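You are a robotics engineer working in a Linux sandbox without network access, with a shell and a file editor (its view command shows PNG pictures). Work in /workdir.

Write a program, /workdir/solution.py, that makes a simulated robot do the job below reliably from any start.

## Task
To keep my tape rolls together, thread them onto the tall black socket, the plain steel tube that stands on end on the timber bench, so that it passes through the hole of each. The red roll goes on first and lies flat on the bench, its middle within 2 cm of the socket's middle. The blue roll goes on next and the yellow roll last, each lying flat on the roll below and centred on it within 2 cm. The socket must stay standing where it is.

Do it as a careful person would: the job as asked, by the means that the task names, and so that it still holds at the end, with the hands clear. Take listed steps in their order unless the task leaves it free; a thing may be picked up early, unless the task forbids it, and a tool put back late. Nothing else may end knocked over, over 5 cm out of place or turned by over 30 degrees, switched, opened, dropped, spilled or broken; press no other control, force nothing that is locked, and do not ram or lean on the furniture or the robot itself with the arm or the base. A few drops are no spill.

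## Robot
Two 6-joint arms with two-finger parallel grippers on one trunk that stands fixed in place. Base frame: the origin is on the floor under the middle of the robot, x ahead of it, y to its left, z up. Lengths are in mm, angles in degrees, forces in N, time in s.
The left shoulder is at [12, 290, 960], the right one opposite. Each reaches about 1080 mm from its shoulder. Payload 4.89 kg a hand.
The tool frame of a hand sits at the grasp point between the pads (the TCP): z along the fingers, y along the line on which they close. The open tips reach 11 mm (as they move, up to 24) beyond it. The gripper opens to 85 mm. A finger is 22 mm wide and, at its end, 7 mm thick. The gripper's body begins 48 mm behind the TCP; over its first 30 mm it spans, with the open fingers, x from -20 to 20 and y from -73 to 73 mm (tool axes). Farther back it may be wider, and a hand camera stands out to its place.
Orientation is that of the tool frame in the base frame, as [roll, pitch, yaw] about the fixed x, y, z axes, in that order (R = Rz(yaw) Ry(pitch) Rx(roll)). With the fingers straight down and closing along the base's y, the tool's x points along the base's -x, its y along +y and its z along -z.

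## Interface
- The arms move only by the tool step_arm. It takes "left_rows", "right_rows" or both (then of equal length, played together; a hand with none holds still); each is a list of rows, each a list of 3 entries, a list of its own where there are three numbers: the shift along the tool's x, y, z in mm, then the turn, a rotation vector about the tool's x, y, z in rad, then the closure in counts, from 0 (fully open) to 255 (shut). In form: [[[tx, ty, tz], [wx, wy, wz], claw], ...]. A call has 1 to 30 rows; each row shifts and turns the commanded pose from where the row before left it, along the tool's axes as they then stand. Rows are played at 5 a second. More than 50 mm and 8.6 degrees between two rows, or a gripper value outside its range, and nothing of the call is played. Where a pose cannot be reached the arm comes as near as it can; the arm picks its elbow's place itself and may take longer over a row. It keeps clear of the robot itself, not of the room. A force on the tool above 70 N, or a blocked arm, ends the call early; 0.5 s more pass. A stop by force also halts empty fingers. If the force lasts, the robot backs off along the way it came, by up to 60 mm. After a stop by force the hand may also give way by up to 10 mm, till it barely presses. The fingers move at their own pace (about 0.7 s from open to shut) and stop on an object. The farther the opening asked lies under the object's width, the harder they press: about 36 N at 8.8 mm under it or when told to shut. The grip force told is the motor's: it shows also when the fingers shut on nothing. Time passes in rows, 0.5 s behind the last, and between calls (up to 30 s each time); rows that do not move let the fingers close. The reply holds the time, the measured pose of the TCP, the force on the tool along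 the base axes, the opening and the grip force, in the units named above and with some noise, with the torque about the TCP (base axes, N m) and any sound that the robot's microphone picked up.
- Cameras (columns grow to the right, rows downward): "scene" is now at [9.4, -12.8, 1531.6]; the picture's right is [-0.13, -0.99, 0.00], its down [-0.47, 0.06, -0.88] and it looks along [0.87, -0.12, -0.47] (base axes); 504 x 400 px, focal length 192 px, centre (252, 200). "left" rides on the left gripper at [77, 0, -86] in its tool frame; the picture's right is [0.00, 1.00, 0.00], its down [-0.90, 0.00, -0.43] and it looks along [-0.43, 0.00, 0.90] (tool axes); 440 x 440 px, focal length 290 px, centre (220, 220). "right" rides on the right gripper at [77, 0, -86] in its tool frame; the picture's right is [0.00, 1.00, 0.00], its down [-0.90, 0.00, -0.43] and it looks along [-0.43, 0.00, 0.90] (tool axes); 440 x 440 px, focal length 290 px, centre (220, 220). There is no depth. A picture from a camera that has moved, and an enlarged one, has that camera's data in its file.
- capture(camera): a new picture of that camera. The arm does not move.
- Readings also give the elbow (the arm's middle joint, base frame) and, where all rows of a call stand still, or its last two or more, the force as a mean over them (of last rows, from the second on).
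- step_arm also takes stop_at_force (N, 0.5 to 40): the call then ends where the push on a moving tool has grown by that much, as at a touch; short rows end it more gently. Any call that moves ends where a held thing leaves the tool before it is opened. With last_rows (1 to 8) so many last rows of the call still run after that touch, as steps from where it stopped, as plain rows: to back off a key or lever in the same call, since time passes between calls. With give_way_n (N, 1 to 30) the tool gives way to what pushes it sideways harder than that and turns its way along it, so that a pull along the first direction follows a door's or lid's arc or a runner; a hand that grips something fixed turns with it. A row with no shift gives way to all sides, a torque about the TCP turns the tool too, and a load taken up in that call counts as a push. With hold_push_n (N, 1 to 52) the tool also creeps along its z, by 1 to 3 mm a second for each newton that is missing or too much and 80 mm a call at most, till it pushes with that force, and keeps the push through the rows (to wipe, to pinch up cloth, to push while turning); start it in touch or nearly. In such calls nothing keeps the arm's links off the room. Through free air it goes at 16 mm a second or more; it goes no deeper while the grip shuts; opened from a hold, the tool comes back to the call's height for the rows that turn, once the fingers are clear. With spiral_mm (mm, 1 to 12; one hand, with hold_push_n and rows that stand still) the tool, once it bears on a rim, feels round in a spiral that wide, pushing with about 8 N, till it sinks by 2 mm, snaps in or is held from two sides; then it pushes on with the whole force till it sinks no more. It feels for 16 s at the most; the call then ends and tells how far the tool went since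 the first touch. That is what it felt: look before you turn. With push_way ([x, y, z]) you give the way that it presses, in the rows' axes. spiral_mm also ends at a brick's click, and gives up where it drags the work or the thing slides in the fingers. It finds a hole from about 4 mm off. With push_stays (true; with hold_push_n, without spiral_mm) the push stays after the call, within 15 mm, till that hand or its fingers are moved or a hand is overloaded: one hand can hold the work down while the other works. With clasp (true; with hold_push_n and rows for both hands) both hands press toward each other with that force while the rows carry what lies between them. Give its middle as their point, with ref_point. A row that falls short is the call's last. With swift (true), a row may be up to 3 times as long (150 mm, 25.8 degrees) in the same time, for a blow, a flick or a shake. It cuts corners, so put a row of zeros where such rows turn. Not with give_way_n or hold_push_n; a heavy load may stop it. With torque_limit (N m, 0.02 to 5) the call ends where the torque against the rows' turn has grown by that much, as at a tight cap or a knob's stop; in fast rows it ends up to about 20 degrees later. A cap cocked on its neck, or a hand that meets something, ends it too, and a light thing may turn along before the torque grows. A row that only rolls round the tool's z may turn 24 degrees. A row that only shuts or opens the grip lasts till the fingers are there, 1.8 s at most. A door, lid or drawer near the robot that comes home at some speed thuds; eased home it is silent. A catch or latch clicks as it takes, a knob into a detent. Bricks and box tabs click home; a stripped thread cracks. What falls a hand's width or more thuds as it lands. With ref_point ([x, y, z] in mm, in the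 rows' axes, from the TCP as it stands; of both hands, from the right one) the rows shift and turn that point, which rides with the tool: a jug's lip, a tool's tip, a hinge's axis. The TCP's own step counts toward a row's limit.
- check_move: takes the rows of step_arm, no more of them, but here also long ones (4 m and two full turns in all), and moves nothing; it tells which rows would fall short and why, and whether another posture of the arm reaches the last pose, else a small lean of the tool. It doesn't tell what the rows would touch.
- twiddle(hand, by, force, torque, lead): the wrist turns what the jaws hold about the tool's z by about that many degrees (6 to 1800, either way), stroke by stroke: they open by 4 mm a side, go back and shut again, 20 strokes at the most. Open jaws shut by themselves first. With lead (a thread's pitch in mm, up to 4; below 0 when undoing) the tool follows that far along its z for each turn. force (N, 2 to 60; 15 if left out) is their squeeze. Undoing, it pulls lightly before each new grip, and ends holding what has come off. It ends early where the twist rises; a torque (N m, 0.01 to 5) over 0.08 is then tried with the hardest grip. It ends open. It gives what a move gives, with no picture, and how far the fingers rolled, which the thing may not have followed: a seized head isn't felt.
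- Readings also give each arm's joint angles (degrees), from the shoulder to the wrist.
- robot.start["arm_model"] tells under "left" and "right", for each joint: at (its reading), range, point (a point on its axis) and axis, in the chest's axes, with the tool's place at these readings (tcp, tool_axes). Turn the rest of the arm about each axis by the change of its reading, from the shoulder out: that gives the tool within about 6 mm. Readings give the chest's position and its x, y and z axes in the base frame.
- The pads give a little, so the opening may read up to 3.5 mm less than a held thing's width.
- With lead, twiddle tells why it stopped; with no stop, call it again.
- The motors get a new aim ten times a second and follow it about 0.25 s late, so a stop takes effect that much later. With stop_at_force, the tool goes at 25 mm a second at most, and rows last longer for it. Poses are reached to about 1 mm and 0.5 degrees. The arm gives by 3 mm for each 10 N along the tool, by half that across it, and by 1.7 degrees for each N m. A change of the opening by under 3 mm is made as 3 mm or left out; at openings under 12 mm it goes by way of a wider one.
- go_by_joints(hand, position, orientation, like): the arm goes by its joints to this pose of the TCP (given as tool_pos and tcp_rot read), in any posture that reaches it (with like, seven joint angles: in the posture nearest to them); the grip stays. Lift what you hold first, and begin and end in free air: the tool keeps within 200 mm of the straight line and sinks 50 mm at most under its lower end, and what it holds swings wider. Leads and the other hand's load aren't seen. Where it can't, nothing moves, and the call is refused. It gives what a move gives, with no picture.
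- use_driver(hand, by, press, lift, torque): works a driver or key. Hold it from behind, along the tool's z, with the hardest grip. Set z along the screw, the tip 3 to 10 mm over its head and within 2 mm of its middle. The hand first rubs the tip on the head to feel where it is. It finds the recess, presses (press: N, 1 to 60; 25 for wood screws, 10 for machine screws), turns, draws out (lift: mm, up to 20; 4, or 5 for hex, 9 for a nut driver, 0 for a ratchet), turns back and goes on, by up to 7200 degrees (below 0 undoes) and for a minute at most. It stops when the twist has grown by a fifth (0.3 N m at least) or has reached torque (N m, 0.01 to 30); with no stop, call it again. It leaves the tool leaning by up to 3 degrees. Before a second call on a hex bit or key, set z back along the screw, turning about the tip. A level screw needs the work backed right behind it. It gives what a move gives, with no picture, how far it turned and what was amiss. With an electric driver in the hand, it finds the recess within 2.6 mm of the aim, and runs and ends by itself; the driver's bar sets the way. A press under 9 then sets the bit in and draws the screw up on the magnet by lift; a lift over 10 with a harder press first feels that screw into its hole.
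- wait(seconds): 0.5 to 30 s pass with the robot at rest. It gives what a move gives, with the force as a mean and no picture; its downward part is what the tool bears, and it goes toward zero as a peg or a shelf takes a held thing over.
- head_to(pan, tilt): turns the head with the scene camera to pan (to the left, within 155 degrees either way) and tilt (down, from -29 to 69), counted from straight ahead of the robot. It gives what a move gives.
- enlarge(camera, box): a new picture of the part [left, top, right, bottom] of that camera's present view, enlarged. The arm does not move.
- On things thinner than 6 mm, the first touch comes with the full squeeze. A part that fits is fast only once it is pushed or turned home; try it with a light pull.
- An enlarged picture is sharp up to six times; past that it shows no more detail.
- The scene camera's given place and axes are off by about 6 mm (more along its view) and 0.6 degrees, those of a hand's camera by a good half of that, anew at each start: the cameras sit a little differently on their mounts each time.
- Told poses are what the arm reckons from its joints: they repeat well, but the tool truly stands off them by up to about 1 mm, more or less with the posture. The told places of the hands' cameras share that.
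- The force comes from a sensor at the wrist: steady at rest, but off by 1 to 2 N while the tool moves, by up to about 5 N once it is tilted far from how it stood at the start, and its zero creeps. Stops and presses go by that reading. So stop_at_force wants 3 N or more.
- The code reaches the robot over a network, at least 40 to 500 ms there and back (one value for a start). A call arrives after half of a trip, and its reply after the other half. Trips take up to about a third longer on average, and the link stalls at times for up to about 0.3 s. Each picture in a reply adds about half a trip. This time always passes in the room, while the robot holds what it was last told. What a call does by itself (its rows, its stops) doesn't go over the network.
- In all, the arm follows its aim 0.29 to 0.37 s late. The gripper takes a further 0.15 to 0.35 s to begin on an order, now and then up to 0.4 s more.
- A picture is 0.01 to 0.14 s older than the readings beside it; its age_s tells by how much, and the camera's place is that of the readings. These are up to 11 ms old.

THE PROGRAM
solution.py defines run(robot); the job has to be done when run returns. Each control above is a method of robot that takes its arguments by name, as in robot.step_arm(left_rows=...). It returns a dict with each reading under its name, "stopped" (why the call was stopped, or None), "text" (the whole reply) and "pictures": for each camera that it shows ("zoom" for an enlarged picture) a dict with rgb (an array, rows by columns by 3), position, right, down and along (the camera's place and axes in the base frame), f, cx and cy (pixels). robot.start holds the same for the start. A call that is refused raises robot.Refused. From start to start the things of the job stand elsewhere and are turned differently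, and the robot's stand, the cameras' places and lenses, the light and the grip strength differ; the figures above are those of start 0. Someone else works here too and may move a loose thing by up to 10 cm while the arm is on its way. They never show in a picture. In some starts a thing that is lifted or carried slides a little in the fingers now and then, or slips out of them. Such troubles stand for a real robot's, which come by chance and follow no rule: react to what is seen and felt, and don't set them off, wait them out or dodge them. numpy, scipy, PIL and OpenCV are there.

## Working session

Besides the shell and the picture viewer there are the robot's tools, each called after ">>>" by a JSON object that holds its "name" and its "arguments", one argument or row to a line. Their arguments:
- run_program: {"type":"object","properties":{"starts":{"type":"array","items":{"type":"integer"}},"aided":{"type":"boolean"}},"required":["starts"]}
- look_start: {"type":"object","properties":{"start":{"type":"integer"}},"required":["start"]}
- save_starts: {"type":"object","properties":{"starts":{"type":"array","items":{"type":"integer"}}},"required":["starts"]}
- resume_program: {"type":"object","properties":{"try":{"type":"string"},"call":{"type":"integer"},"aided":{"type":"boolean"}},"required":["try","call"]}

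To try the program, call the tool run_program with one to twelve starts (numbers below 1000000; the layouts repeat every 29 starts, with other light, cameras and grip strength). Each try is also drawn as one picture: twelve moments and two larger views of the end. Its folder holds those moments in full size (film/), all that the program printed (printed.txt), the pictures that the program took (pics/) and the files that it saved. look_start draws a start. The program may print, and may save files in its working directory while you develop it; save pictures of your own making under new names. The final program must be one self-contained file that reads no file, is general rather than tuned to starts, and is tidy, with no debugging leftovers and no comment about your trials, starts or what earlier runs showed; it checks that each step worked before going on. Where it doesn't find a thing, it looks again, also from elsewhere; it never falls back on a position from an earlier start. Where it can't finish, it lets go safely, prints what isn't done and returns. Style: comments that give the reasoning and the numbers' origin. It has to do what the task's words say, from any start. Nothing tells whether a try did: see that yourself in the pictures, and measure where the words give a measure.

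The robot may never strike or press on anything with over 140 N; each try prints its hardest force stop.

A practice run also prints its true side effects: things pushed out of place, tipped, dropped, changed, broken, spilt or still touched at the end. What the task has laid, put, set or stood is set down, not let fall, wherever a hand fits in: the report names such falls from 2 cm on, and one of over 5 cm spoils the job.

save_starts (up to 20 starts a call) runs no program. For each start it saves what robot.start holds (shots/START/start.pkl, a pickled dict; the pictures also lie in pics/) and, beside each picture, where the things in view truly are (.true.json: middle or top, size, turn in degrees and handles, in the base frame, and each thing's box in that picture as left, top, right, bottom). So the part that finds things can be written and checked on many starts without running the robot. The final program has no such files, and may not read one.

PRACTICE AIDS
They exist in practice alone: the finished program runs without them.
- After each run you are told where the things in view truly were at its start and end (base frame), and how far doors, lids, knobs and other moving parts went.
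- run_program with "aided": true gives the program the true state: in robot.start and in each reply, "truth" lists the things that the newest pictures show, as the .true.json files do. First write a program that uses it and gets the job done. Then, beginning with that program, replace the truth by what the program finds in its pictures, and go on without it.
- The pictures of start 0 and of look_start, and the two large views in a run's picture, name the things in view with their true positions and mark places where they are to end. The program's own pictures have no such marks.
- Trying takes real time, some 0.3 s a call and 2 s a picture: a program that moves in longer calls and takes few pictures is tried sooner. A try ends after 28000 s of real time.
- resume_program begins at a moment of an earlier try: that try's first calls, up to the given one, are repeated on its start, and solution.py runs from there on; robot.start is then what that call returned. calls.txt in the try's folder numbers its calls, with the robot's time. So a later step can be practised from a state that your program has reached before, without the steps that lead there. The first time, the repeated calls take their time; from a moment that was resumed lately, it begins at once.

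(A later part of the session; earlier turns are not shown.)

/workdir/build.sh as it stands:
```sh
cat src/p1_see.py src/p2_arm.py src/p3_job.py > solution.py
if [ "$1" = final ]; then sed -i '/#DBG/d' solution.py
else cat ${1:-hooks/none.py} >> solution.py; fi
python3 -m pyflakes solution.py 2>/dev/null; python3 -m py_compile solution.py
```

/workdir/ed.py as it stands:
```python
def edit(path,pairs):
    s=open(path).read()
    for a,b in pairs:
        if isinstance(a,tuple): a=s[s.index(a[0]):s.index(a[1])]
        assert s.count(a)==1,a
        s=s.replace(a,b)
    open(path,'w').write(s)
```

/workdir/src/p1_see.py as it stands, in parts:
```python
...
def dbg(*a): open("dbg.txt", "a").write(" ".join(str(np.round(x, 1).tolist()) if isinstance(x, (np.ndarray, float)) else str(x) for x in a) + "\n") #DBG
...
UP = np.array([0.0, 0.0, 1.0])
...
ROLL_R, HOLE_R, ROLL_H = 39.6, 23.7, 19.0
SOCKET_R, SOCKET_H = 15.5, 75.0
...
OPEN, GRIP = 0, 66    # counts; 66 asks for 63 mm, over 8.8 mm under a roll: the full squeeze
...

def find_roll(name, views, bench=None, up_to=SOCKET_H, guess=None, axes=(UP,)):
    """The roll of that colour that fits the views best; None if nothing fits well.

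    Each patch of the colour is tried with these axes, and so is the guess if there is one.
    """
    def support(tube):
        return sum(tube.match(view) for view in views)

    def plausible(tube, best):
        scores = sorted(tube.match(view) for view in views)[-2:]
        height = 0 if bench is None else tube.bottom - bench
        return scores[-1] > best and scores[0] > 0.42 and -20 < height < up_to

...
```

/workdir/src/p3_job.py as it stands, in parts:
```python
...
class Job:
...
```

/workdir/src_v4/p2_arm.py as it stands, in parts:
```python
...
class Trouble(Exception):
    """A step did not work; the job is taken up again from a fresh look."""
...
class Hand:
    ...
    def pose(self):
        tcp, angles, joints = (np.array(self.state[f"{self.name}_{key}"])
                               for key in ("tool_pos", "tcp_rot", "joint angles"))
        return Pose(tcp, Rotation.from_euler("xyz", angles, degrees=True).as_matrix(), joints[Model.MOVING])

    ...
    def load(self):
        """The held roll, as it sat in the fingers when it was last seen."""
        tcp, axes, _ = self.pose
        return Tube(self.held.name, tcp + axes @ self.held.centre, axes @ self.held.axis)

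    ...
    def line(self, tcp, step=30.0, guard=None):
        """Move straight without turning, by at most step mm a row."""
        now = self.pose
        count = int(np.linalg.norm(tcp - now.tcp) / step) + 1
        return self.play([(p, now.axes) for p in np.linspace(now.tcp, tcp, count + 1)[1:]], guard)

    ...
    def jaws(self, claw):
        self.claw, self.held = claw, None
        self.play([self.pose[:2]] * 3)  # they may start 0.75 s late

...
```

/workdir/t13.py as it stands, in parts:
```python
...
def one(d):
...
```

View /workdir/runs/022_start13/film.png

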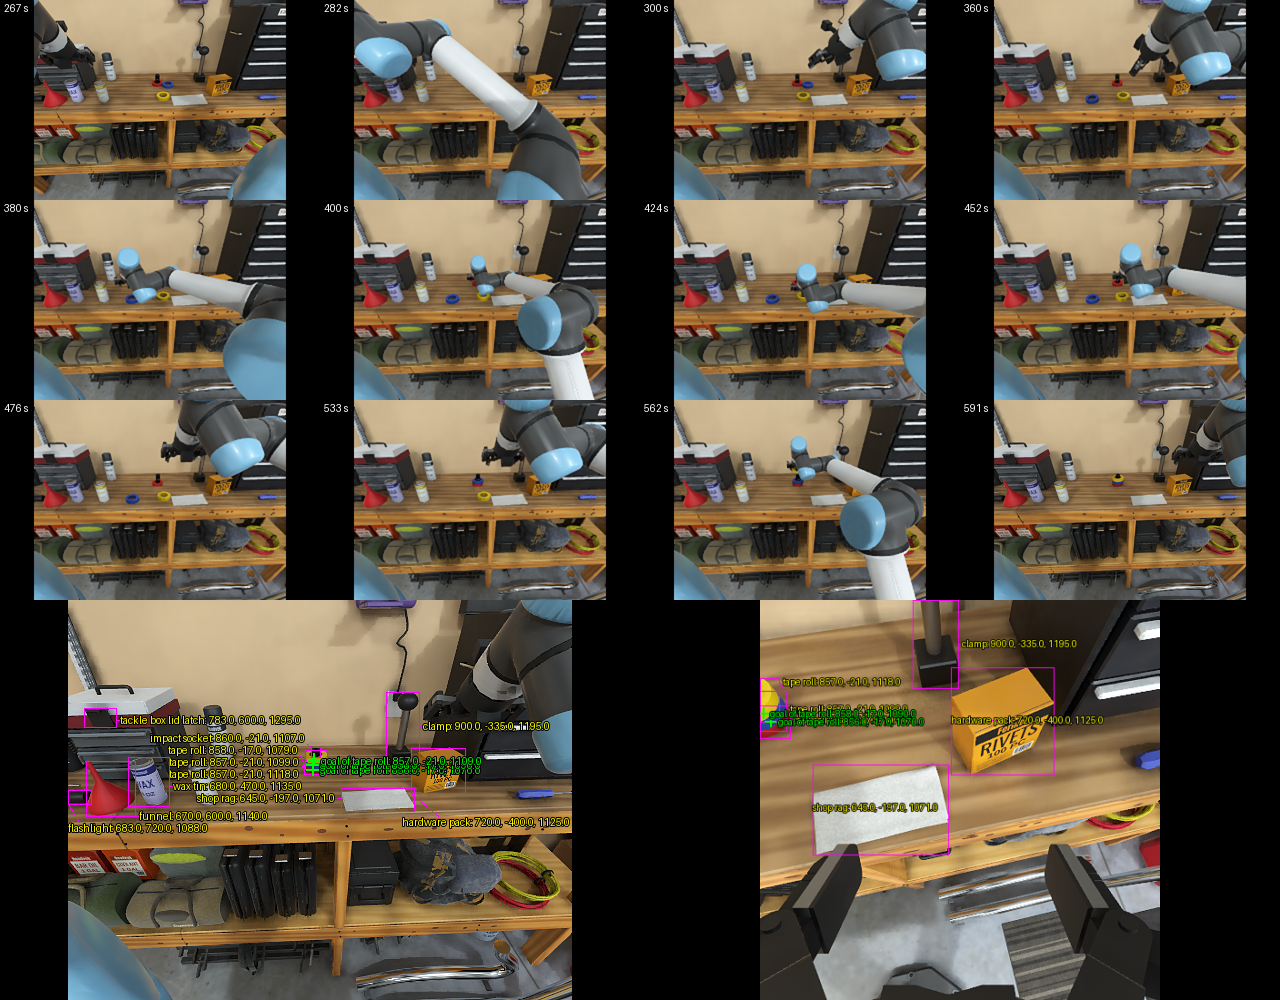

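```bash
cd /workdir && cat > hooks/hang.py <<'EOF'
# the blue and the yellow roll are once left with their far wall on the socket's top
def HOOK(job, picks, places): return picks, places
N = Counter()
_thread, _down = Job.thread, Job.set_down
def thread(self, hold):
    self.staging = len(self.scene.stack) > 0 and not N[len(self.scene.stack)]
    N[len(self.scene.stack)] += 1
    _thread(self, hold)
def down(self, floor):
    if getattr(self, "staging", False):
        self.staging = False
        hand = self.hand
        forward = np.cross(UP, hand.pose.axes[:, 1])
        short = np.random.default_rng(int(hand.pose.tcp[1] ** 2)).uniform(10, 14)
        hand.line(hand.pose.tcp - short * forward)
        hand.line(hand.pose.tcp - UP * (hand.load.bottom - self.bench - SOCKET_H - 3), step=8)
        dbg("STAGE", float(short))
        hand.jaws(OPEN)
        raise Trouble(f"staged hang {short:.0f} mm short")
    return _down(self, floor)
Job.thread, Job.set_down = thread, down
EOF
sh build.sh hooks/hang.py
```

```text
(no output)
```

>>> {"name": "run_program", "arguments": {
  "starts": [0,8,12,21]
}}

```text
start 0: the program ran to its end; ended at 539 s after 230 calls; force stops 0; side effects: none; picture: runs/023_start0/film.png
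truly, at the start (base frame, mm): tape roll middle [772.0, 176.0, 1080.0], turned 97.0 degrees; tape roll middle [792.0, -167.0, 1080.0], turned 116.0 degrees; tape roll middle [650.0, 0.0, 1080.0], turned -90.0 degrees; impact socket middle [749.0, -19.0, 1107.0], turned -90.0 degrees; polish tin middle [670.0, 310.0, 1130.0], turned -90.0 degrees; shop rag middle [644.0, -200.0, 1071.0], its own corners [[591.0, -101.0, 1071.0], [599.0, -300.0, 1071.0], [604.0, -302.0, 1073.0], [592.0, -104.0, 1074.0]], 52% lying open
truly, at the end (base frame, mm): tape roll middle [748.0, -19.0, 1080.0], turned 77.0 degrees; tape roll middle [746.0, -17.0, 1099.0], turned 62.0 degrees; tape roll middle [747.0, -19.0, 1118.0], turned -76.0 degrees; impact socket middle [750.0, -19.0, 1107.0], turned -90.0 degrees; polish tin middle [670.0, 310.0, 1130.0], turned -90.0 degrees; wax tin middle [680.0, 470.0, 1135.0], turned -90.0 degrees; screwdriver middle [630.0, -720.0, 1085.0], turned -90.0 degrees; funnel middle [670.0, 600.0, 1140.0], turned -90.0 degrees; screwdriver middle [630.0, -980.0, 1085.0], turned -90.0 degrees; black chest third drawer middle [798.0, -840.0, 1305.0], slid to 0.0 (shut 0.0, open 213.0); black chest fourth drawer middle [801.0, -840.0, 1377.0], slid to 0.0 (shut 0.0, open 213.0)
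truly, parts that move: tackle box lid latch turns from 0 (shut) to 70 (open) degrees: 0 at the start, 0 to 0 on the way, 0 at the end; tackle box top drawer slides from 0 (shut) to 134 (open) mm: 0 at the start, 0 to 0 on the way, 0 at the end; tackle box second drawer slides from 0 (shut) to 134 (open) mm: 0 at the start, 0 to 0 on the way, 0 at the end; tackle box bottom drawer slides from 0 (shut) to 134 (open) mm: 0 at the start, 0 to 0 on the way, 0 at the end; black tool case lid turns from 0 (shut) to 105 (open) degrees: -0 at the start, -0 to -0 on the way, -0 at the end; black chest third drawer slides from 0 (shut) to 213 (open) mm: 0 at the start, 0 to 0 on the way, 0 at the end; black chest fourth drawer slides from 0 (shut) to 213 (open) mm: 0 at the start, 0 to 0 on the way, 0 at the end
the red roll slipped out of the fingers
the blue roll slipped out of the fingers
staged hang 11 mm short
staged hang 11 mm short
the yellow roll does not lie at its height on the socket
Done: the red, blue and yellow rolls lie on the socket in that order.

start 8: the program ran to its end; ended at 360 s after 159 calls; force stops 0; side effects: none; picture: runs/023_start8/film.png
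truly, at the start (base frame, mm): tape roll middle [747.0, 255.0, 1080.0], turned 63.0 degrees; tape roll middle [797.0, -100.0, 1080.0], turned 128.0 degrees; tape roll middle [636.0, 1.0, 1080.0], turned -171.0 degrees; impact socket middle [817.0, 35.0, 1107.0], turned -90.0 degrees; shop rag middle [644.0, -150.0, 1071.0], its own corners [[591.0, -51.0, 1071.0], [599.0, -250.0, 1071.0], [604.0, -252.0, 1073.0], [592.0, -54.0, 1074.0]], 52% lying open; polish tin middle [670.0, 360.0, 1130.0], turned -90.0 degrees
truly, at the end (base frame, mm): tape roll middle [814.0, 35.0, 1080.0], turned 39.0 degrees; tape roll middle [815.0, 35.0, 1099.0], turned 85.0 degrees; tape roll middle [815.0, 36.0, 1118.0], turned -168.0 degrees; impact socket middle [818.0, 35.0, 1107.0], turned -91.0 degrees; hardware pack middle [720.0, -350.0, 1125.0], turned -76.0 degrees; shop rag middle [644.0, -150.0, 1071.0], its own corners [[591.0, -51.0, 1071.0], [599.0, -250.0, 1071.0], [604.0, -252.0, 1073.0], [592.0, -54.0, 1074.0]], 52% lying open; funnel middle [670.0, 650.0, 1140.0], turned -90.0 degrees; flashlight middle [683.0, 770.0, 1088.0], turned -90.0 degrees; screwdriver middle [630.0, 840.0, 1084.0], turned -90.0 degrees; tackle box lid latch middle [783.0, 650.0, 1295.0], turned to 0.0 degrees (shut 0.0, open 70.0); wax tin middle [680.0, 520.0, 1135.0], turned -90.0 degrees; tape roll middle [823.0, -550.0, 1203.0], turned -90.0 degrees; clamp middle [900.0, -285.0, 1195.0], turned -90.0 degrees; screwdriver middle [630.0, -670.0, 1085.0], turned -90.0 degrees
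truly, parts that move: tackle box lid latch turns from 0 (shut) to 70 (open) degrees: 0 at the start, 0 to 0 on the way, 0 at the end; tackle box top drawer slides from 0 (shut) to 134 (open) mm: 0 at the start, 0 to 0 on the way, 0 at the end; tackle box second drawer slides from 0 (shut) to 134 (open) mm: 0 at the start, 0 to 0 on the way, 0 at the end; tackle box bottom drawer slides from 0 (shut) to 134 (open) mm: 0 at the start, 0 to 0 on the way, 0 at the end; tackle box lid turns from 0 (shut) to 95 (open) degrees: -0 at the start, -0 to -0 on the way, -0 at the end; black tool case lid turns from 0 (shut) to 105 (open) degrees: -0 at the start, -0 to -0 on the way, -0 at the end
staged hang 12 mm short
staged hang 10 mm short
Done: the red, blue and yellow rolls lie on the socket in that order.

start 12: the program ran to its end; ended at 353 s after 168 calls; force stops 0; side effects: none; picture: runs/023_start12/film.png
truly, at the start (base frame, mm): tape roll middle [746.0, 160.0, 1080.0], turned 10.0 degrees; tape roll middle [770.0, -170.0, 1080.0], turned -90.0 degrees; tape roll middle [663.0, -75.0, 1080.0], turned -111.0 degrees; impact socket middle [865.0, -52.0, 1107.0], turned -90.0 degrees; shop rag middle [644.0, -250.0, 1071.0], its own corners [[591.0, -151.0, 1071.0], [599.0, -350.0, 1071.0], [604.0, -352.0, 1073.0], [592.0, -154.0, 1074.0]], 52% lying open; polish tin middle [670.0, 260.0, 1130.0], turned -90.0 degrees
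truly, at the end (base frame, mm): tape roll middle [863.0, -53.0, 1080.0], turned -10.0 degrees; tape roll middle [867.0, -53.0, 1099.0], turned -125.0 degrees; tape roll middle [864.0, -53.0, 1118.0], turned -116.0 degrees; impact socket middle [867.0, -53.0, 1107.0], turned -88.0 degrees; shop rag middle [644.0, -250.0, 1071.0], its own corners [[591.0, -151.0, 1071.0], [599.0, -350.0, 1071.0], [604.0, -352.0, 1073.0], [592.0, -154.0, 1074.0]], 52% lying open; hardware pack middle [720.0, -450.0, 1125.0], turned -76.0 degrees; flashlight middle [683.0, 670.0, 1088.0], turned -90.0 degrees; funnel middle [670.0, 550.0, 1140.0], turned -90.0 degrees; tackle box lid latch middle [783.0, 550.0, 1295.0], turned to 0.0 degrees (shut 0.0, open 70.0)
truly, parts that move: tackle box lid latch turns from 0 (shut) to 70 (open) degrees: 0 at the start, 0 to 0 on the way, 0 at the end; tackle box second drawer slides from 0 (shut) to 134 (open) mm: 0 at the start, 0 to 0 on the way, 0 at the end; tackle box top drawer slides from 0 (shut) to 134 (open) mm: 0 at the start, 0 to 0 on the way, 0 at the end; tackle box bottom drawer slides from 0 (shut) to 134 (open) mm: 0 at the start, 0 to 0 on the way, 0 at the end; tackle box lid turns from 0 (shut) to 95 (open) degrees: -0 at the start, -0 to -0 on the way, -0 at the end; black tool case lid turns from 0 (shut) to 105 (open) degrees: -0 at the start, -0 to -0 on the way, -0 at the end
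staged hang 12 mm short
the blue roll hangs askew in the fingers
staged hang 13 mm short
Done: the red, blue and yellow rolls lie on the socket in that order.

start 21: the program ran to its end; ended at 261 s after 129 calls; force stops 0; side effects: none; picture: runs/023_start21/film.png
truly, at the start (base frame, mm): tape roll middle [685.0, 204.0, 1080.0], turned 178.0 degrees; timber bench middle part top [810.0, 540.0, 1070.0], turned -90.0 degrees; tape roll middle [751.0, -127.0, 1080.0], turned -75.0 degrees; tape roll middle [628.0, 60.0, 1080.0], turned -31.0 degrees; impact socket middle [771.0, -16.0, 1107.0], turned -90.0 degrees; funnel middle [670.0, 600.0, 1140.0], turned -90.0 degrees; screwdriver middle [630.0, 790.0, 1084.0], turned -90.0 degrees; flashlight middle [682.0, 720.0, 1088.0], turned -90.0 degrees; wax tin middle [680.0, 470.0, 1135.0], turned -90.0 degrees; shop rag middle [644.0, -200.0, 1071.0], its own corners [[591.0, -101.0, 1071.0], [599.0, -300.0, 1071.0], [604.0, -302.0, 1073.0], [592.0, -104.0, 1074.0]], 52% lying open; tackle box lid latch middle [783.0, 600.0, 1295.0], turned to 0.0 degrees (shut 0.0, open 70.0)
truly, at the end (base frame, mm): tape roll middle [773.0, -15.0, 1080.0], turned 108.0 degrees; timber bench middle part top [810.0, 540.0, 1070.0], turned -90.0 degrees; tape roll middle [770.0, -15.0, 1099.0], turned -81.0 degrees; tape roll middle [767.0, -15.0, 1118.0], turned -124.0 degrees; impact socket middle [771.0, -16.0, 1107.0], turned -90.0 degrees; shop rag middle [644.0, -200.0, 1071.0], its own corners [[591.0, -101.0, 1071.0], [599.0, -300.0, 1071.0], [604.0, -302.0, 1073.0], [592.0, -104.0, 1074.0]], 52% lying open; hardware pack middle [720.0, -400.0, 1125.0], turned -76.0 degrees;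 screwdriver middle [630.0, 790.0, 1084.0], turned -90.0 degrees; funnel middle [670.0, 600.0, 1140.0], turned -90.0 degrees; flashlight middle [682.0, 720.0, 1088.0], turned -90.0 degrees; tackle box lid latch middle [783.0, 600.0, 1295.0], turned to 0.0 degrees (shut 0.0, open 70.0); wax tin middle [680.0, 470.0, 1135.0], turned -90.0 degrees; clamp middle [900.0, -335.0, 1195.0], turned -90.0 degrees
truly, parts that move: tackle box lid latch turns from 0 (shut) to 70 (open) degrees: 0 at the start, 0 to 0 on the way, 0 at the end; tackle box second drawer slides from 0 (shut) to 134 (open) mm: 0 at the start, 0 to 0 on the way, 0 at the end; tackle box top drawer slides from 0 (shut) to 134 (open) mm: 0 at the start, 0 to 0 on the way, 0 at the end; tackle box bottom drawer slides from 0 (shut) to 134 (open) mm: 0 at the start, 0 to 0 on the way, 0 at the end; black tool case lid turns from 0 (shut) to 105 (open) degrees: -0 at the start, -0 to -0 on the way, -0 at the end
staged hang 14 mm short
staged hang 14 mm short
Done: the red, blue and yellow rolls lie on the socket in that order.
```

```bash
cd /workdir && for s in 0 8 12 21; do echo "== $s"; sed -n '/STAGE/,$p' runs/023_start$s/dbg.txt | grep -v "^   top\|^   travel\|^   mount" | cut -c1-200; done
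```

```text
== 0
STAGE 11.0
TROUBLE staged hang 11 mm short 192.4 [731.4, -17.8, 1168.2]
   scene 1069.3 [('blue', [660.0, -12.0, 1098.0]), ('yellow', [648.2, 1.3, 1076.8]), ('red', [747.2, -18.7, 1079.3]), ('socket', [746.4, -18.4, 1106.8])] 1
   plan blue [{'r-1/46': 5, 'r+1/46': 5, 'r-1/28': 6, 'r+1/28': 6, 'r-1/10': 8, 'r+1/10': 8, 'l+1/46': 7, 'l-1/46': 5, 'l+1/28': 7, 'l-1/28': 6, 'l+1/10': 8, 'l-1/10': 8}, {'r-1/46': 40, 'r+1/46': 23,
   see blue [659.9, -12.3, 1098.1] 1.6 1.0
   see blue [659.5, -12.0, 1098.1] 0.7 1.0
   grip 78.8 35.6 [656.6, -12.3, 1106.8]
   see blue [659.5, -11.7, 1098.0] 1.4 1.0
   see blue [746.2, -18.1, 1183.0] 1.1 1.0
   down True [743.8, -18.1, 1106.7] -1.2
   scene 1069.3 [('yellow', [648.9, 0.8, 1080.3]), ('red', [746.7, -18.9, 1078.8]), ('blue', [747.5, -17.4, 1098.6]), ('socket', [746.7, -18.9, 1106.8])] 2
   plan yellow [{'r-1/46': 34, 'r+1/46': 9, 'r-1/28': 31, 'r+1/28': 12, 'r-1/10': 34, 'r+1/10': 14, 'l+1/46': 31, 'l-1/46': 42, 'l+1/28': 30, 'l-1/28': 47, 'l+1/10': 32, 'l-1/10': 32}, {'r-1/46': 48, 
   see yellow [648.9, 0.6, 1079.8] 1.8 0.9
   see yellow [648.7, 1.0, 1079.3] 0.7 1.0
   grip 79.7 35.9 [645.5, 0.4, 1089.3]
   see yellow [649.1, 0.9, 1079.0] 0.8 1.0
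   see yellow [748.8, -19.8, 1180.6] 1.2 1.0
   see yellow [746.9, -18.4, 1180.5] 1.2 1.0
STAGE 11.1
TROUBLE staged hang 11 mm short 294.7 [730.8, -18.6, 1168.2]
   scene 1069.3 [('red', [737.4, -16.5, 1078.8]), ('blue', [737.4, -16.5, 1097.8]), ('yellow', [732.8, -16.7, 1144.7]), ('socket', [737.4, -16.5, 1106.8])] 3
   scene 1069.3 [('red', [736.8, -14.1, 1078.8]), ('blue', [736.8, -14.1, 1097.8]), ('yellow', [733.4, -16.6, 1143.3]), ('socket', [736.8, -14.1, 1106.8])] 3
   scene 1069.3 [('red', [738.3, -15.8, 1078.8]), ('blue', [738.3, -15.8, 1097.8]), ('yellow', [733.1, -16.4, 1142.7]), ('socket', [738.3, -15.8, 1106.8])] 3
   scene 1069.3 [('red', [738.9, -16.1, 1078.8]), ('blue', [738.9, -16.1, 1097.8]), ('yellow', [733.1, -16.4, 1142.7]), ('socket', [738.9, -16.1, 1106.8])] 3
   scene 1069.3 [('yellow', [732.7, -16.4, 1140.2]), ('red', [738.9, -16.1, 1078.8]), ('blue', [738.9, -16.1, 1097.8]), ('socket', [738.9, -16.1, 1106.8])] 2
   plan yellow [{'l-1/46': 17, 'l-1/10': 20, 'r-1/46': 17, 'r-1/10': 21}, {'l+1/46': 26, 'l-1/46': 92, 'r-1/46': 142, 'r+1/46': 60}]
   see yellow [733.5, -17.1, 1140.4] 38.6 1.0
   see yellow [733.6, -16.8, 1139.7] 38.1 1.0
   grip 79.9 36.2 [730.1, -16.6, 1139.8]
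   see yellow [733.6, -16.4, 1140.3] 39.6 1.0
   aside [660.0, 140.0, 1078.8] 135.3 30.4 10.0 3.8
   down True [657.2, 138.2, 1085.4] 1.3
   scene 1069.3 [('yellow', [659.0, 139.1, 1079.4]), ('red', [746.4, -19.0, 1078.8]), ('blue', [745.3, -16.6, 1097.7]), ('socket', [746.4, -19.0, 1106.8])] 2
   plan yellow [{'l+1/46': 47, 'l-1/46': 74, 'l+1/28': 51, 'l-1/28': 70, 'l+1/10': 21, 'l-1/10': 30, 'r-1/46': 80, 'r+1/46': 50, 'r-1/28': 75, 'r+1/28': 58, 'r-1/10': 69, 'r+1/10': 64}, {'l+1/46': 21,
   see yellow [659.8, 139.5, 1079.8] 1.9 1.0
   see yellow [659.9, 139.9, 1079.5] 0.5 1.0
   grip 79.9 35.8 [656.5, 139.1, 1088.9]
   see yellow [660.4, 139.9, 1079.4] 0.1 1.0
   see yellow [747.4, -18.7, 1181.7] 0.5 1.0
   down True [742.7, -18.5, 1127.0] 0.2
   scene 1069.3 [('red', [744.4, -18.0, 1078.8]), ('blue', [744.4, -18.0, 1097.8]), ('yellow', [746.2, -18.6, 1117.1]), ('socket', [744.4, -18.0, 1106.8])] 3
== 8
STAGE 12.1
TROUBLE staged hang 12 mm short 116.3 [799.9, 35.3, 1169.4]
   scene 1070.7 [('blue', [737.6, 13.3, 1080.2]), ('yellow', [636.5, 2.5, 1080.6]), ('red', [815.0, 36.3, 1079.3]), ('socket', [815.4, 37.0, 1108.2])] 1
   plan blue [{'r-1/46': 21, 'r+1/46': 18, 'r-1/28': 33, 'r+1/28': 27, 'r-1/10': 27, 'r+1/10': 26, 'l-1/46': 21, 'l-1/28': 33, 'l+1/10': 3, 'l-1/10': 27}, {'r-1/46': 64, 'r+1/46': 17, 'l-1/46': 69}]
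   see blue [737.2, 12.6, 1079.1] 1.3 1.0
   see blue [736.9, 12.2, 1079.0] 0.7 1.0
   grip 79.6 24.9 [733.4, 12.5, 1088.3]
   see blue [736.6, 13.1, 1079.1] 0.7 1.0
   see blue [815.3, 37.6, 1183.1] 0.7 1.0
   see blue [815.5, 35.4, 1182.8] 0.6 1.0
   down True [811.0, 35.1, 1107.4] -2.1
   scene 1070.7 [('yellow', [636.5, 2.5, 1080.6]), ('red', [814.7, 37.1, 1080.2]), ('blue', [815.5, 36.4, 1099.4]), ('socket', [814.7, 37.1, 1108.2])] 2
   plan yellow [{'r-1/46': 130, 'r+1/46': 108, 'r-1/28': 131, 'r+1/28': 107, 'r-1/10': 93, 'r+1/10': 79, 'l+1/46': 95, 'l-1/46': 122, 'l+1/28': 97, 'l-1/28': 119, 'l+1/10': 93, 'l-1/10': 98}, {'r-1/46
   see yellow [636.1, 1.7, 1079.3] 1.6 1.0
   see yellow [635.9, 1.3, 1079.1] 0.7 1.0
   grip 79.6 24.9 [632.5, 1.5, 1088.2]
   see yellow [635.9, 2.0, 1079.0] 0.7 1.0
   see yellow [814.9, 37.7, 1183.4] 0.5 1.0
   see yellow [816.0, 35.9, 1183.4] 0.5 1.0
STAGE 10.2
TROUBLE staged hang 10 mm short 227.0 [802.4, 35.2, 1167.9]
   scene 1070.7 [('yellow', [803.5, 38.5, 1143.2]), ('red', [814.7, 37.1, 1080.2]), ('blue', [814.7, 37.1, 1099.2]), ('socket', [814.7, 37.1, 1108.2])] 2
   plan yellow [{'r-1/46': 19, 'l-1/46': 19}, {'r-1/46': 117, 'r+1/46': 17, 'l-1/46': 80}]
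   see yellow [803.5, 36.9, 1138.6] 37.9 1.0
   see yellow [803.0, 36.9, 1138.6] 38.2 1.0
   grip 79.9 24.5 [800.4, 37.5, 1137.8]
   see yellow [802.8, 37.7, 1139.8] 41.4 1.0
   aside [660.0, 110.0, 1080.2] 131.4 91.3 10.0 5.6
   down True [657.6, 109.1, 1084.7] 0.6
   scene 1070.7 [('yellow', [662.6, 112.0, 1080.2]), ('red', [814.8, 37.4, 1080.2]), ('blue', [815.7, 36.8, 1099.9]), ('socket', [814.8, 37.4, 1108.2])] 2
   plan yellow [{'r-1/46': 94, 'r+1/46': 72, 'r-1/28': 92, 'r+1/28': 68, 'r-1/10': 91, 'r+1/10': 63, 'l+1/46': 105, 'l-1/46': 98, 'l+1/28': 71, 'l-1/28': 94, 'l+1/10': 47, 'l-1/10': 57}, {'r-1/46': 11
   see yellow [661.6, 111.1, 1079.2] 1.7 1.0
   see yellow [661.8, 110.8, 1079.1] 0.5 1.0
   grip 79.6 24.6 [659.0, 110.2, 1088.9]
   see yellow [661.5, 111.0, 1079.2] 0.5 1.0
   see yellow [814.8, 38.2, 1182.2] 0.2 1.0
   see yellow [815.2, 36.1, 1182.0] 0.4 1.0
   down True [812.4, 35.5, 1127.0] -2.0
   scene 1070.7 [('red', [815.4, 37.1, 1080.2]), ('blue', [815.4, 37.1, 1099.2]), ('yellow', [816.1, 37.1, 1119.3]), ('socket', [815.4, 37.1, 1108.2])] 3
== 12
STAGE 11.9
TROUBLE staged hang 12 mm short 132.2 [846.6, -50.7, 1168.9]
   scene 1070.4 [('blue', [785.4, -34.3, 1090.6]), ('yellow', [662.1, -73.6, 1079.9]), ('red', [861.2, -50.6, 1078.6]), ('socket', [859.9, -50.8, 1107.9])] 1
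   plan blue [{'r-1/46': 31, 'r+1/46': 13, 'r-1/28': 30, 'r+1/28': 9, 'r-1/10': 28, 'r+1/10': 9, 'l-1/46': 35, 'l-1/28': 34}, {'r-1/46': 58, 'r+1/46': 35, 'l-1/46': 68}]
   see blue [786.5, -36.4, 1089.1] 13.9 1.0
   see blue [786.7, -36.3, 1089.0] 14.1 1.0
   grip 79.6 38.8 [783.3, -37.0, 1098.8]
   see blue [786.9, -36.7, 1089.1] 14.6 1.0
   see blue [859.9, -51.9, 1182.2] 14.7 1.0
TROUBLE the blue roll hangs askew in the fingers 171.8 [856.5, -51.4, 1191.7]
   aside [750.0, 80.0, 1079.9] 131.9 63.4 28.0 3.7
   down True [746.0, 79.8, 1092.1] -0.8
   scene 1070.4 [('blue', [746.3, 80.7, 1079.1]), ('yellow', [662.1, -73.6, 1079.9]), ('red', [861.3, -51.0, 1078.8]), ('socket', [859.3, -49.9, 1107.9])] 1
   plan blue [{'r-1/46': 49, 'r+1/46': 52, 'r-1/28': 62, 'r+1/28': 69, 'l+1/46': 27, 'l-1/46': 32, 'l+1/28': 5, 'l-1/28': 30, 'l+1/10': 31, 'l-1/10': 30}, {'r-1/46': 58, 'r+1/46': 36, 'l-1/46': 67}]
   see blue [746.7, 79.3, 1079.4] 0.7 1.0
   see blue [746.7, 79.4, 1079.3] 0.2 1.0
   grip 79.2 39.1 [743.9, 79.6, 1089.4]
   see blue [747.2, 80.2, 1079.3] 0.6 1.0
   see blue [859.4, -50.1, 1180.9] 1.0 1.0
   see blue [863.6, -51.4, 1181.1] 0.7 1.0
   down True [860.6, -51.7, 1108.8] -1.9
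   scene 1070.4 [('yellow', [661.9, -73.7, 1080.0]), ('red', [858.7, -50.1, 1079.9]), ('blue', [863.3, -49.7, 1097.6]), ('socket', [858.7, -50.1, 1107.9])] 2
   plan yellow [{'r-1/46': 146, 'r+1/46': 128, 'r-1/28': 146, 'r+1/28': 122, 'r-1/10': 109, 'r+1/10': 108, 'l+1/46': 48, 'l-1/46': 118, 'l+1/28': 47, 'l-1/28': 102, 'l+1/10': 81, 'l-1/10': 102}, {'r-1
   see yellow [662.7, -74.8, 1079.5] 0.4 0.9
   see yellow [662.9, -74.6, 1079.6] 0.6 1.0
   grip 79.6 38.9 [659.7, -74.5, 1089.1]
   see yellow [663.2, -74.1, 1079.2] 0.5 1.0
   see yellow [859.1, -51.2, 1182.2] 1.7 1.0
   see yellow [864.5, -51.5, 1182.4] 1.6 1.0
STAGE 13.4
TROUBLE staged hang 13 mm short 281.0 [847.7, -50.0, 1168.8]
   scene 1070.4 [('yellow', [737.8, -14.6, 1080.4]), ('red', [860.1, -50.8, 1079.9]), ('blue', [866.5, -50.2, 1097.8]), ('socket', [860.1, -50.8, 1107.9])] 2
   plan yellow [{'r-1/46': 70, 'r+1/46': 41, 'r-1/28': 67, 'r+1/28': 41, 'r-1/10': 53, 'r+1/10': 39, 'l+1/46': 5, 'l-1/46': 51, 'l+1/28': 5, 'l-1/28': 30, 'l+1/10': 44, 'l-1/10': 50}, {'r-1/46': 133, 
   see yellow [738.8, -15.2, 1079.5] 1.3 0.9
   see yellow [738.8, -15.5, 1079.2] 0.7 1.0
   grip 80.0 39.2 [735.9, -14.8, 1088.6]
   see yellow [739.5, -14.5, 1079.2] 0.4 1.0
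   see yellow [860.7, -50.0, 1182.1] 1.1 1.0
   see yellow [863.6, -52.4, 1182.2] 1.0 1.0
   down True [860.5, -52.4, 1126.7] -1.2
   scene 1070.4 [('red', [858.9, -50.2, 1079.9]), ('blue', [858.9, -50.2, 1098.9]), ('yellow', [862.5, -50.4, 1118.5]), ('socket', [858.9, -50.2, 1107.9])] 3
== 21
STAGE 13.9
TROUBLE staged hang 14 mm short 100.1 [750.5, -16.6, 1168.0]
   scene 1070.5 [('blue', [682.7, -6.2, 1080.3]), ('yellow', [628.1, 61.4, 1080.0]), ('red', [772.9, -14.4, 1079.7]), ('socket', [766.9, -15.1, 1108.0])] 1
   plan blue [{'r-1/46': 19, 'r-1/28': 25, 'r-1/10': 29, 'l+1/46': 19, 'l-1/46': 5, 'l+1/28': 25, 'l-1/28': 10, 'l+1/10': 29, 'l-1/10': 12}, {'r-1/46': 61, 'r+1/46': 36, 'l+1/46': 6, 'l-1/46': 61}]
   see blue [683.3, -7.1, 1079.9] 1.3 1.0
   see blue [683.0, -7.6, 1079.5] 0.6 1.0
   grip 79.2 34.8 [680.6, -6.2, 1088.9]
   see blue [682.8, -7.5, 1079.1] 1.1 1.0
   see blue [767.1, -15.4, 1182.9] 1.1 1.0
   down True [763.0, -15.8, 1107.9] -2.9
   scene 1070.5 [('yellow', [628.1, 61.4, 1080.0]), ('red', [766.7, -15.7, 1080.0]), ('blue', [766.2, -14.3, 1099.1]), ('socket', [766.7, -15.7, 1108.0])] 2
   plan yellow [{'r-1/46': 81, 'r+1/46': 59, 'r-1/28': 78, 'r+1/28': 58, 'r-1/10': 77, 'r+1/10': 52, 'l+1/46': 103, 'l-1/46': 89, 'l+1/28': 85, 'l-1/28': 94, 'l+1/10': 59, 'l-1/10': 69}, {'r-1/46': 12
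   see yellow [627.7, 60.2, 1079.4] 1.7 1.0
   see yellow [627.6, 59.6, 1079.1] 0.4 1.0
   grip 79.6 35.0 [624.7, 59.3, 1088.0]
   see yellow [628.0, 59.8, 1078.9] 0.9 1.0
   see yellow [766.9, -15.7, 1183.1] 1.1 1.0
STAGE 13.8
TROUBLE staged hang 14 mm short 191.5 [749.9, -16.0, 1168.3]
   scene 1070.5 [('yellow', [631.2, -15.4, 1080.8]), ('red', [766.3, -15.3, 1080.0]), ('blue', [768.9, -14.7, 1099.7]), ('socket', [766.3, -15.3, 1108.0])] 2
   plan yellow [{'r-1/46': 81, 'r+1/46': 50, 'r-1/28': 81, 'r+1/28': 54, 'r-1/10': 54, 'r+1/10': 56, 'l+1/46': 50, 'l-1/46': 77, 'l+1/28': 50, 'l-1/28': 78, 'l+1/10': 52, 'l-1/10': 55}, {'r-1/46': 48,
   see yellow [631.3, -16.6, 1079.3] 1.6 0.9
   see yellow [631.0, -17.2, 1079.0] 0.6 1.0
   grip 79.6 34.6 [627.9, -17.6, 1088.6]
   see yellow [631.4, -17.3, 1079.0] 0.6 1.0
   see yellow [767.3, -15.6, 1182.4] 1.4 1.0
   down True [762.9, -15.8, 1126.6] -2.0
   scene 1070.5 [('red', [764.9, -15.2, 1080.0]), ('blue', [764.9, -15.2, 1099.0]), ('yellow', [771.0, -13.7, 1113.9]), ('socket', [764.9, -15.2, 1108.0])] 3
```

```bash
cd /workdir && python3 - <<'EOF'
from ed import edit
edit('src/p1_see.py',[
('''def find_roll(name, views, bench=None, up_to=SOCKET_H, guess=None, axes=(UP,)):
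    """The roll of that colour that fits the views best; None if nothing fits well.

    Each patch of the colour is tried with these axes, and so is the guess if there is one.
    """''','''def find_roll(name, views, bench=None, up_to=2.7 * ROLL_H, guess=None, axes=(UP,)):
    """The roll of that colour that fits the views best; None if nothing fits well.

    Each patch of the colour is tried with these axes, and so is the guess if there is one.
    Its underside is at most up_to over the bench: by default on two rolls, with some error.
    """'''),
])
EOF
sh build.sh; cp v/new.pkl v/base.pkl; time python3 t13.py new2 'runs/00[789]_*' 'runs/01[0-8]_*' 'runs/02[013]_*' | cut -c1-230 | grep -v "^01[5678]" 
```

```text
Still running in the background as job /tmp/bash_jobs.1000/c74ccb67638f (pid 6914).
```

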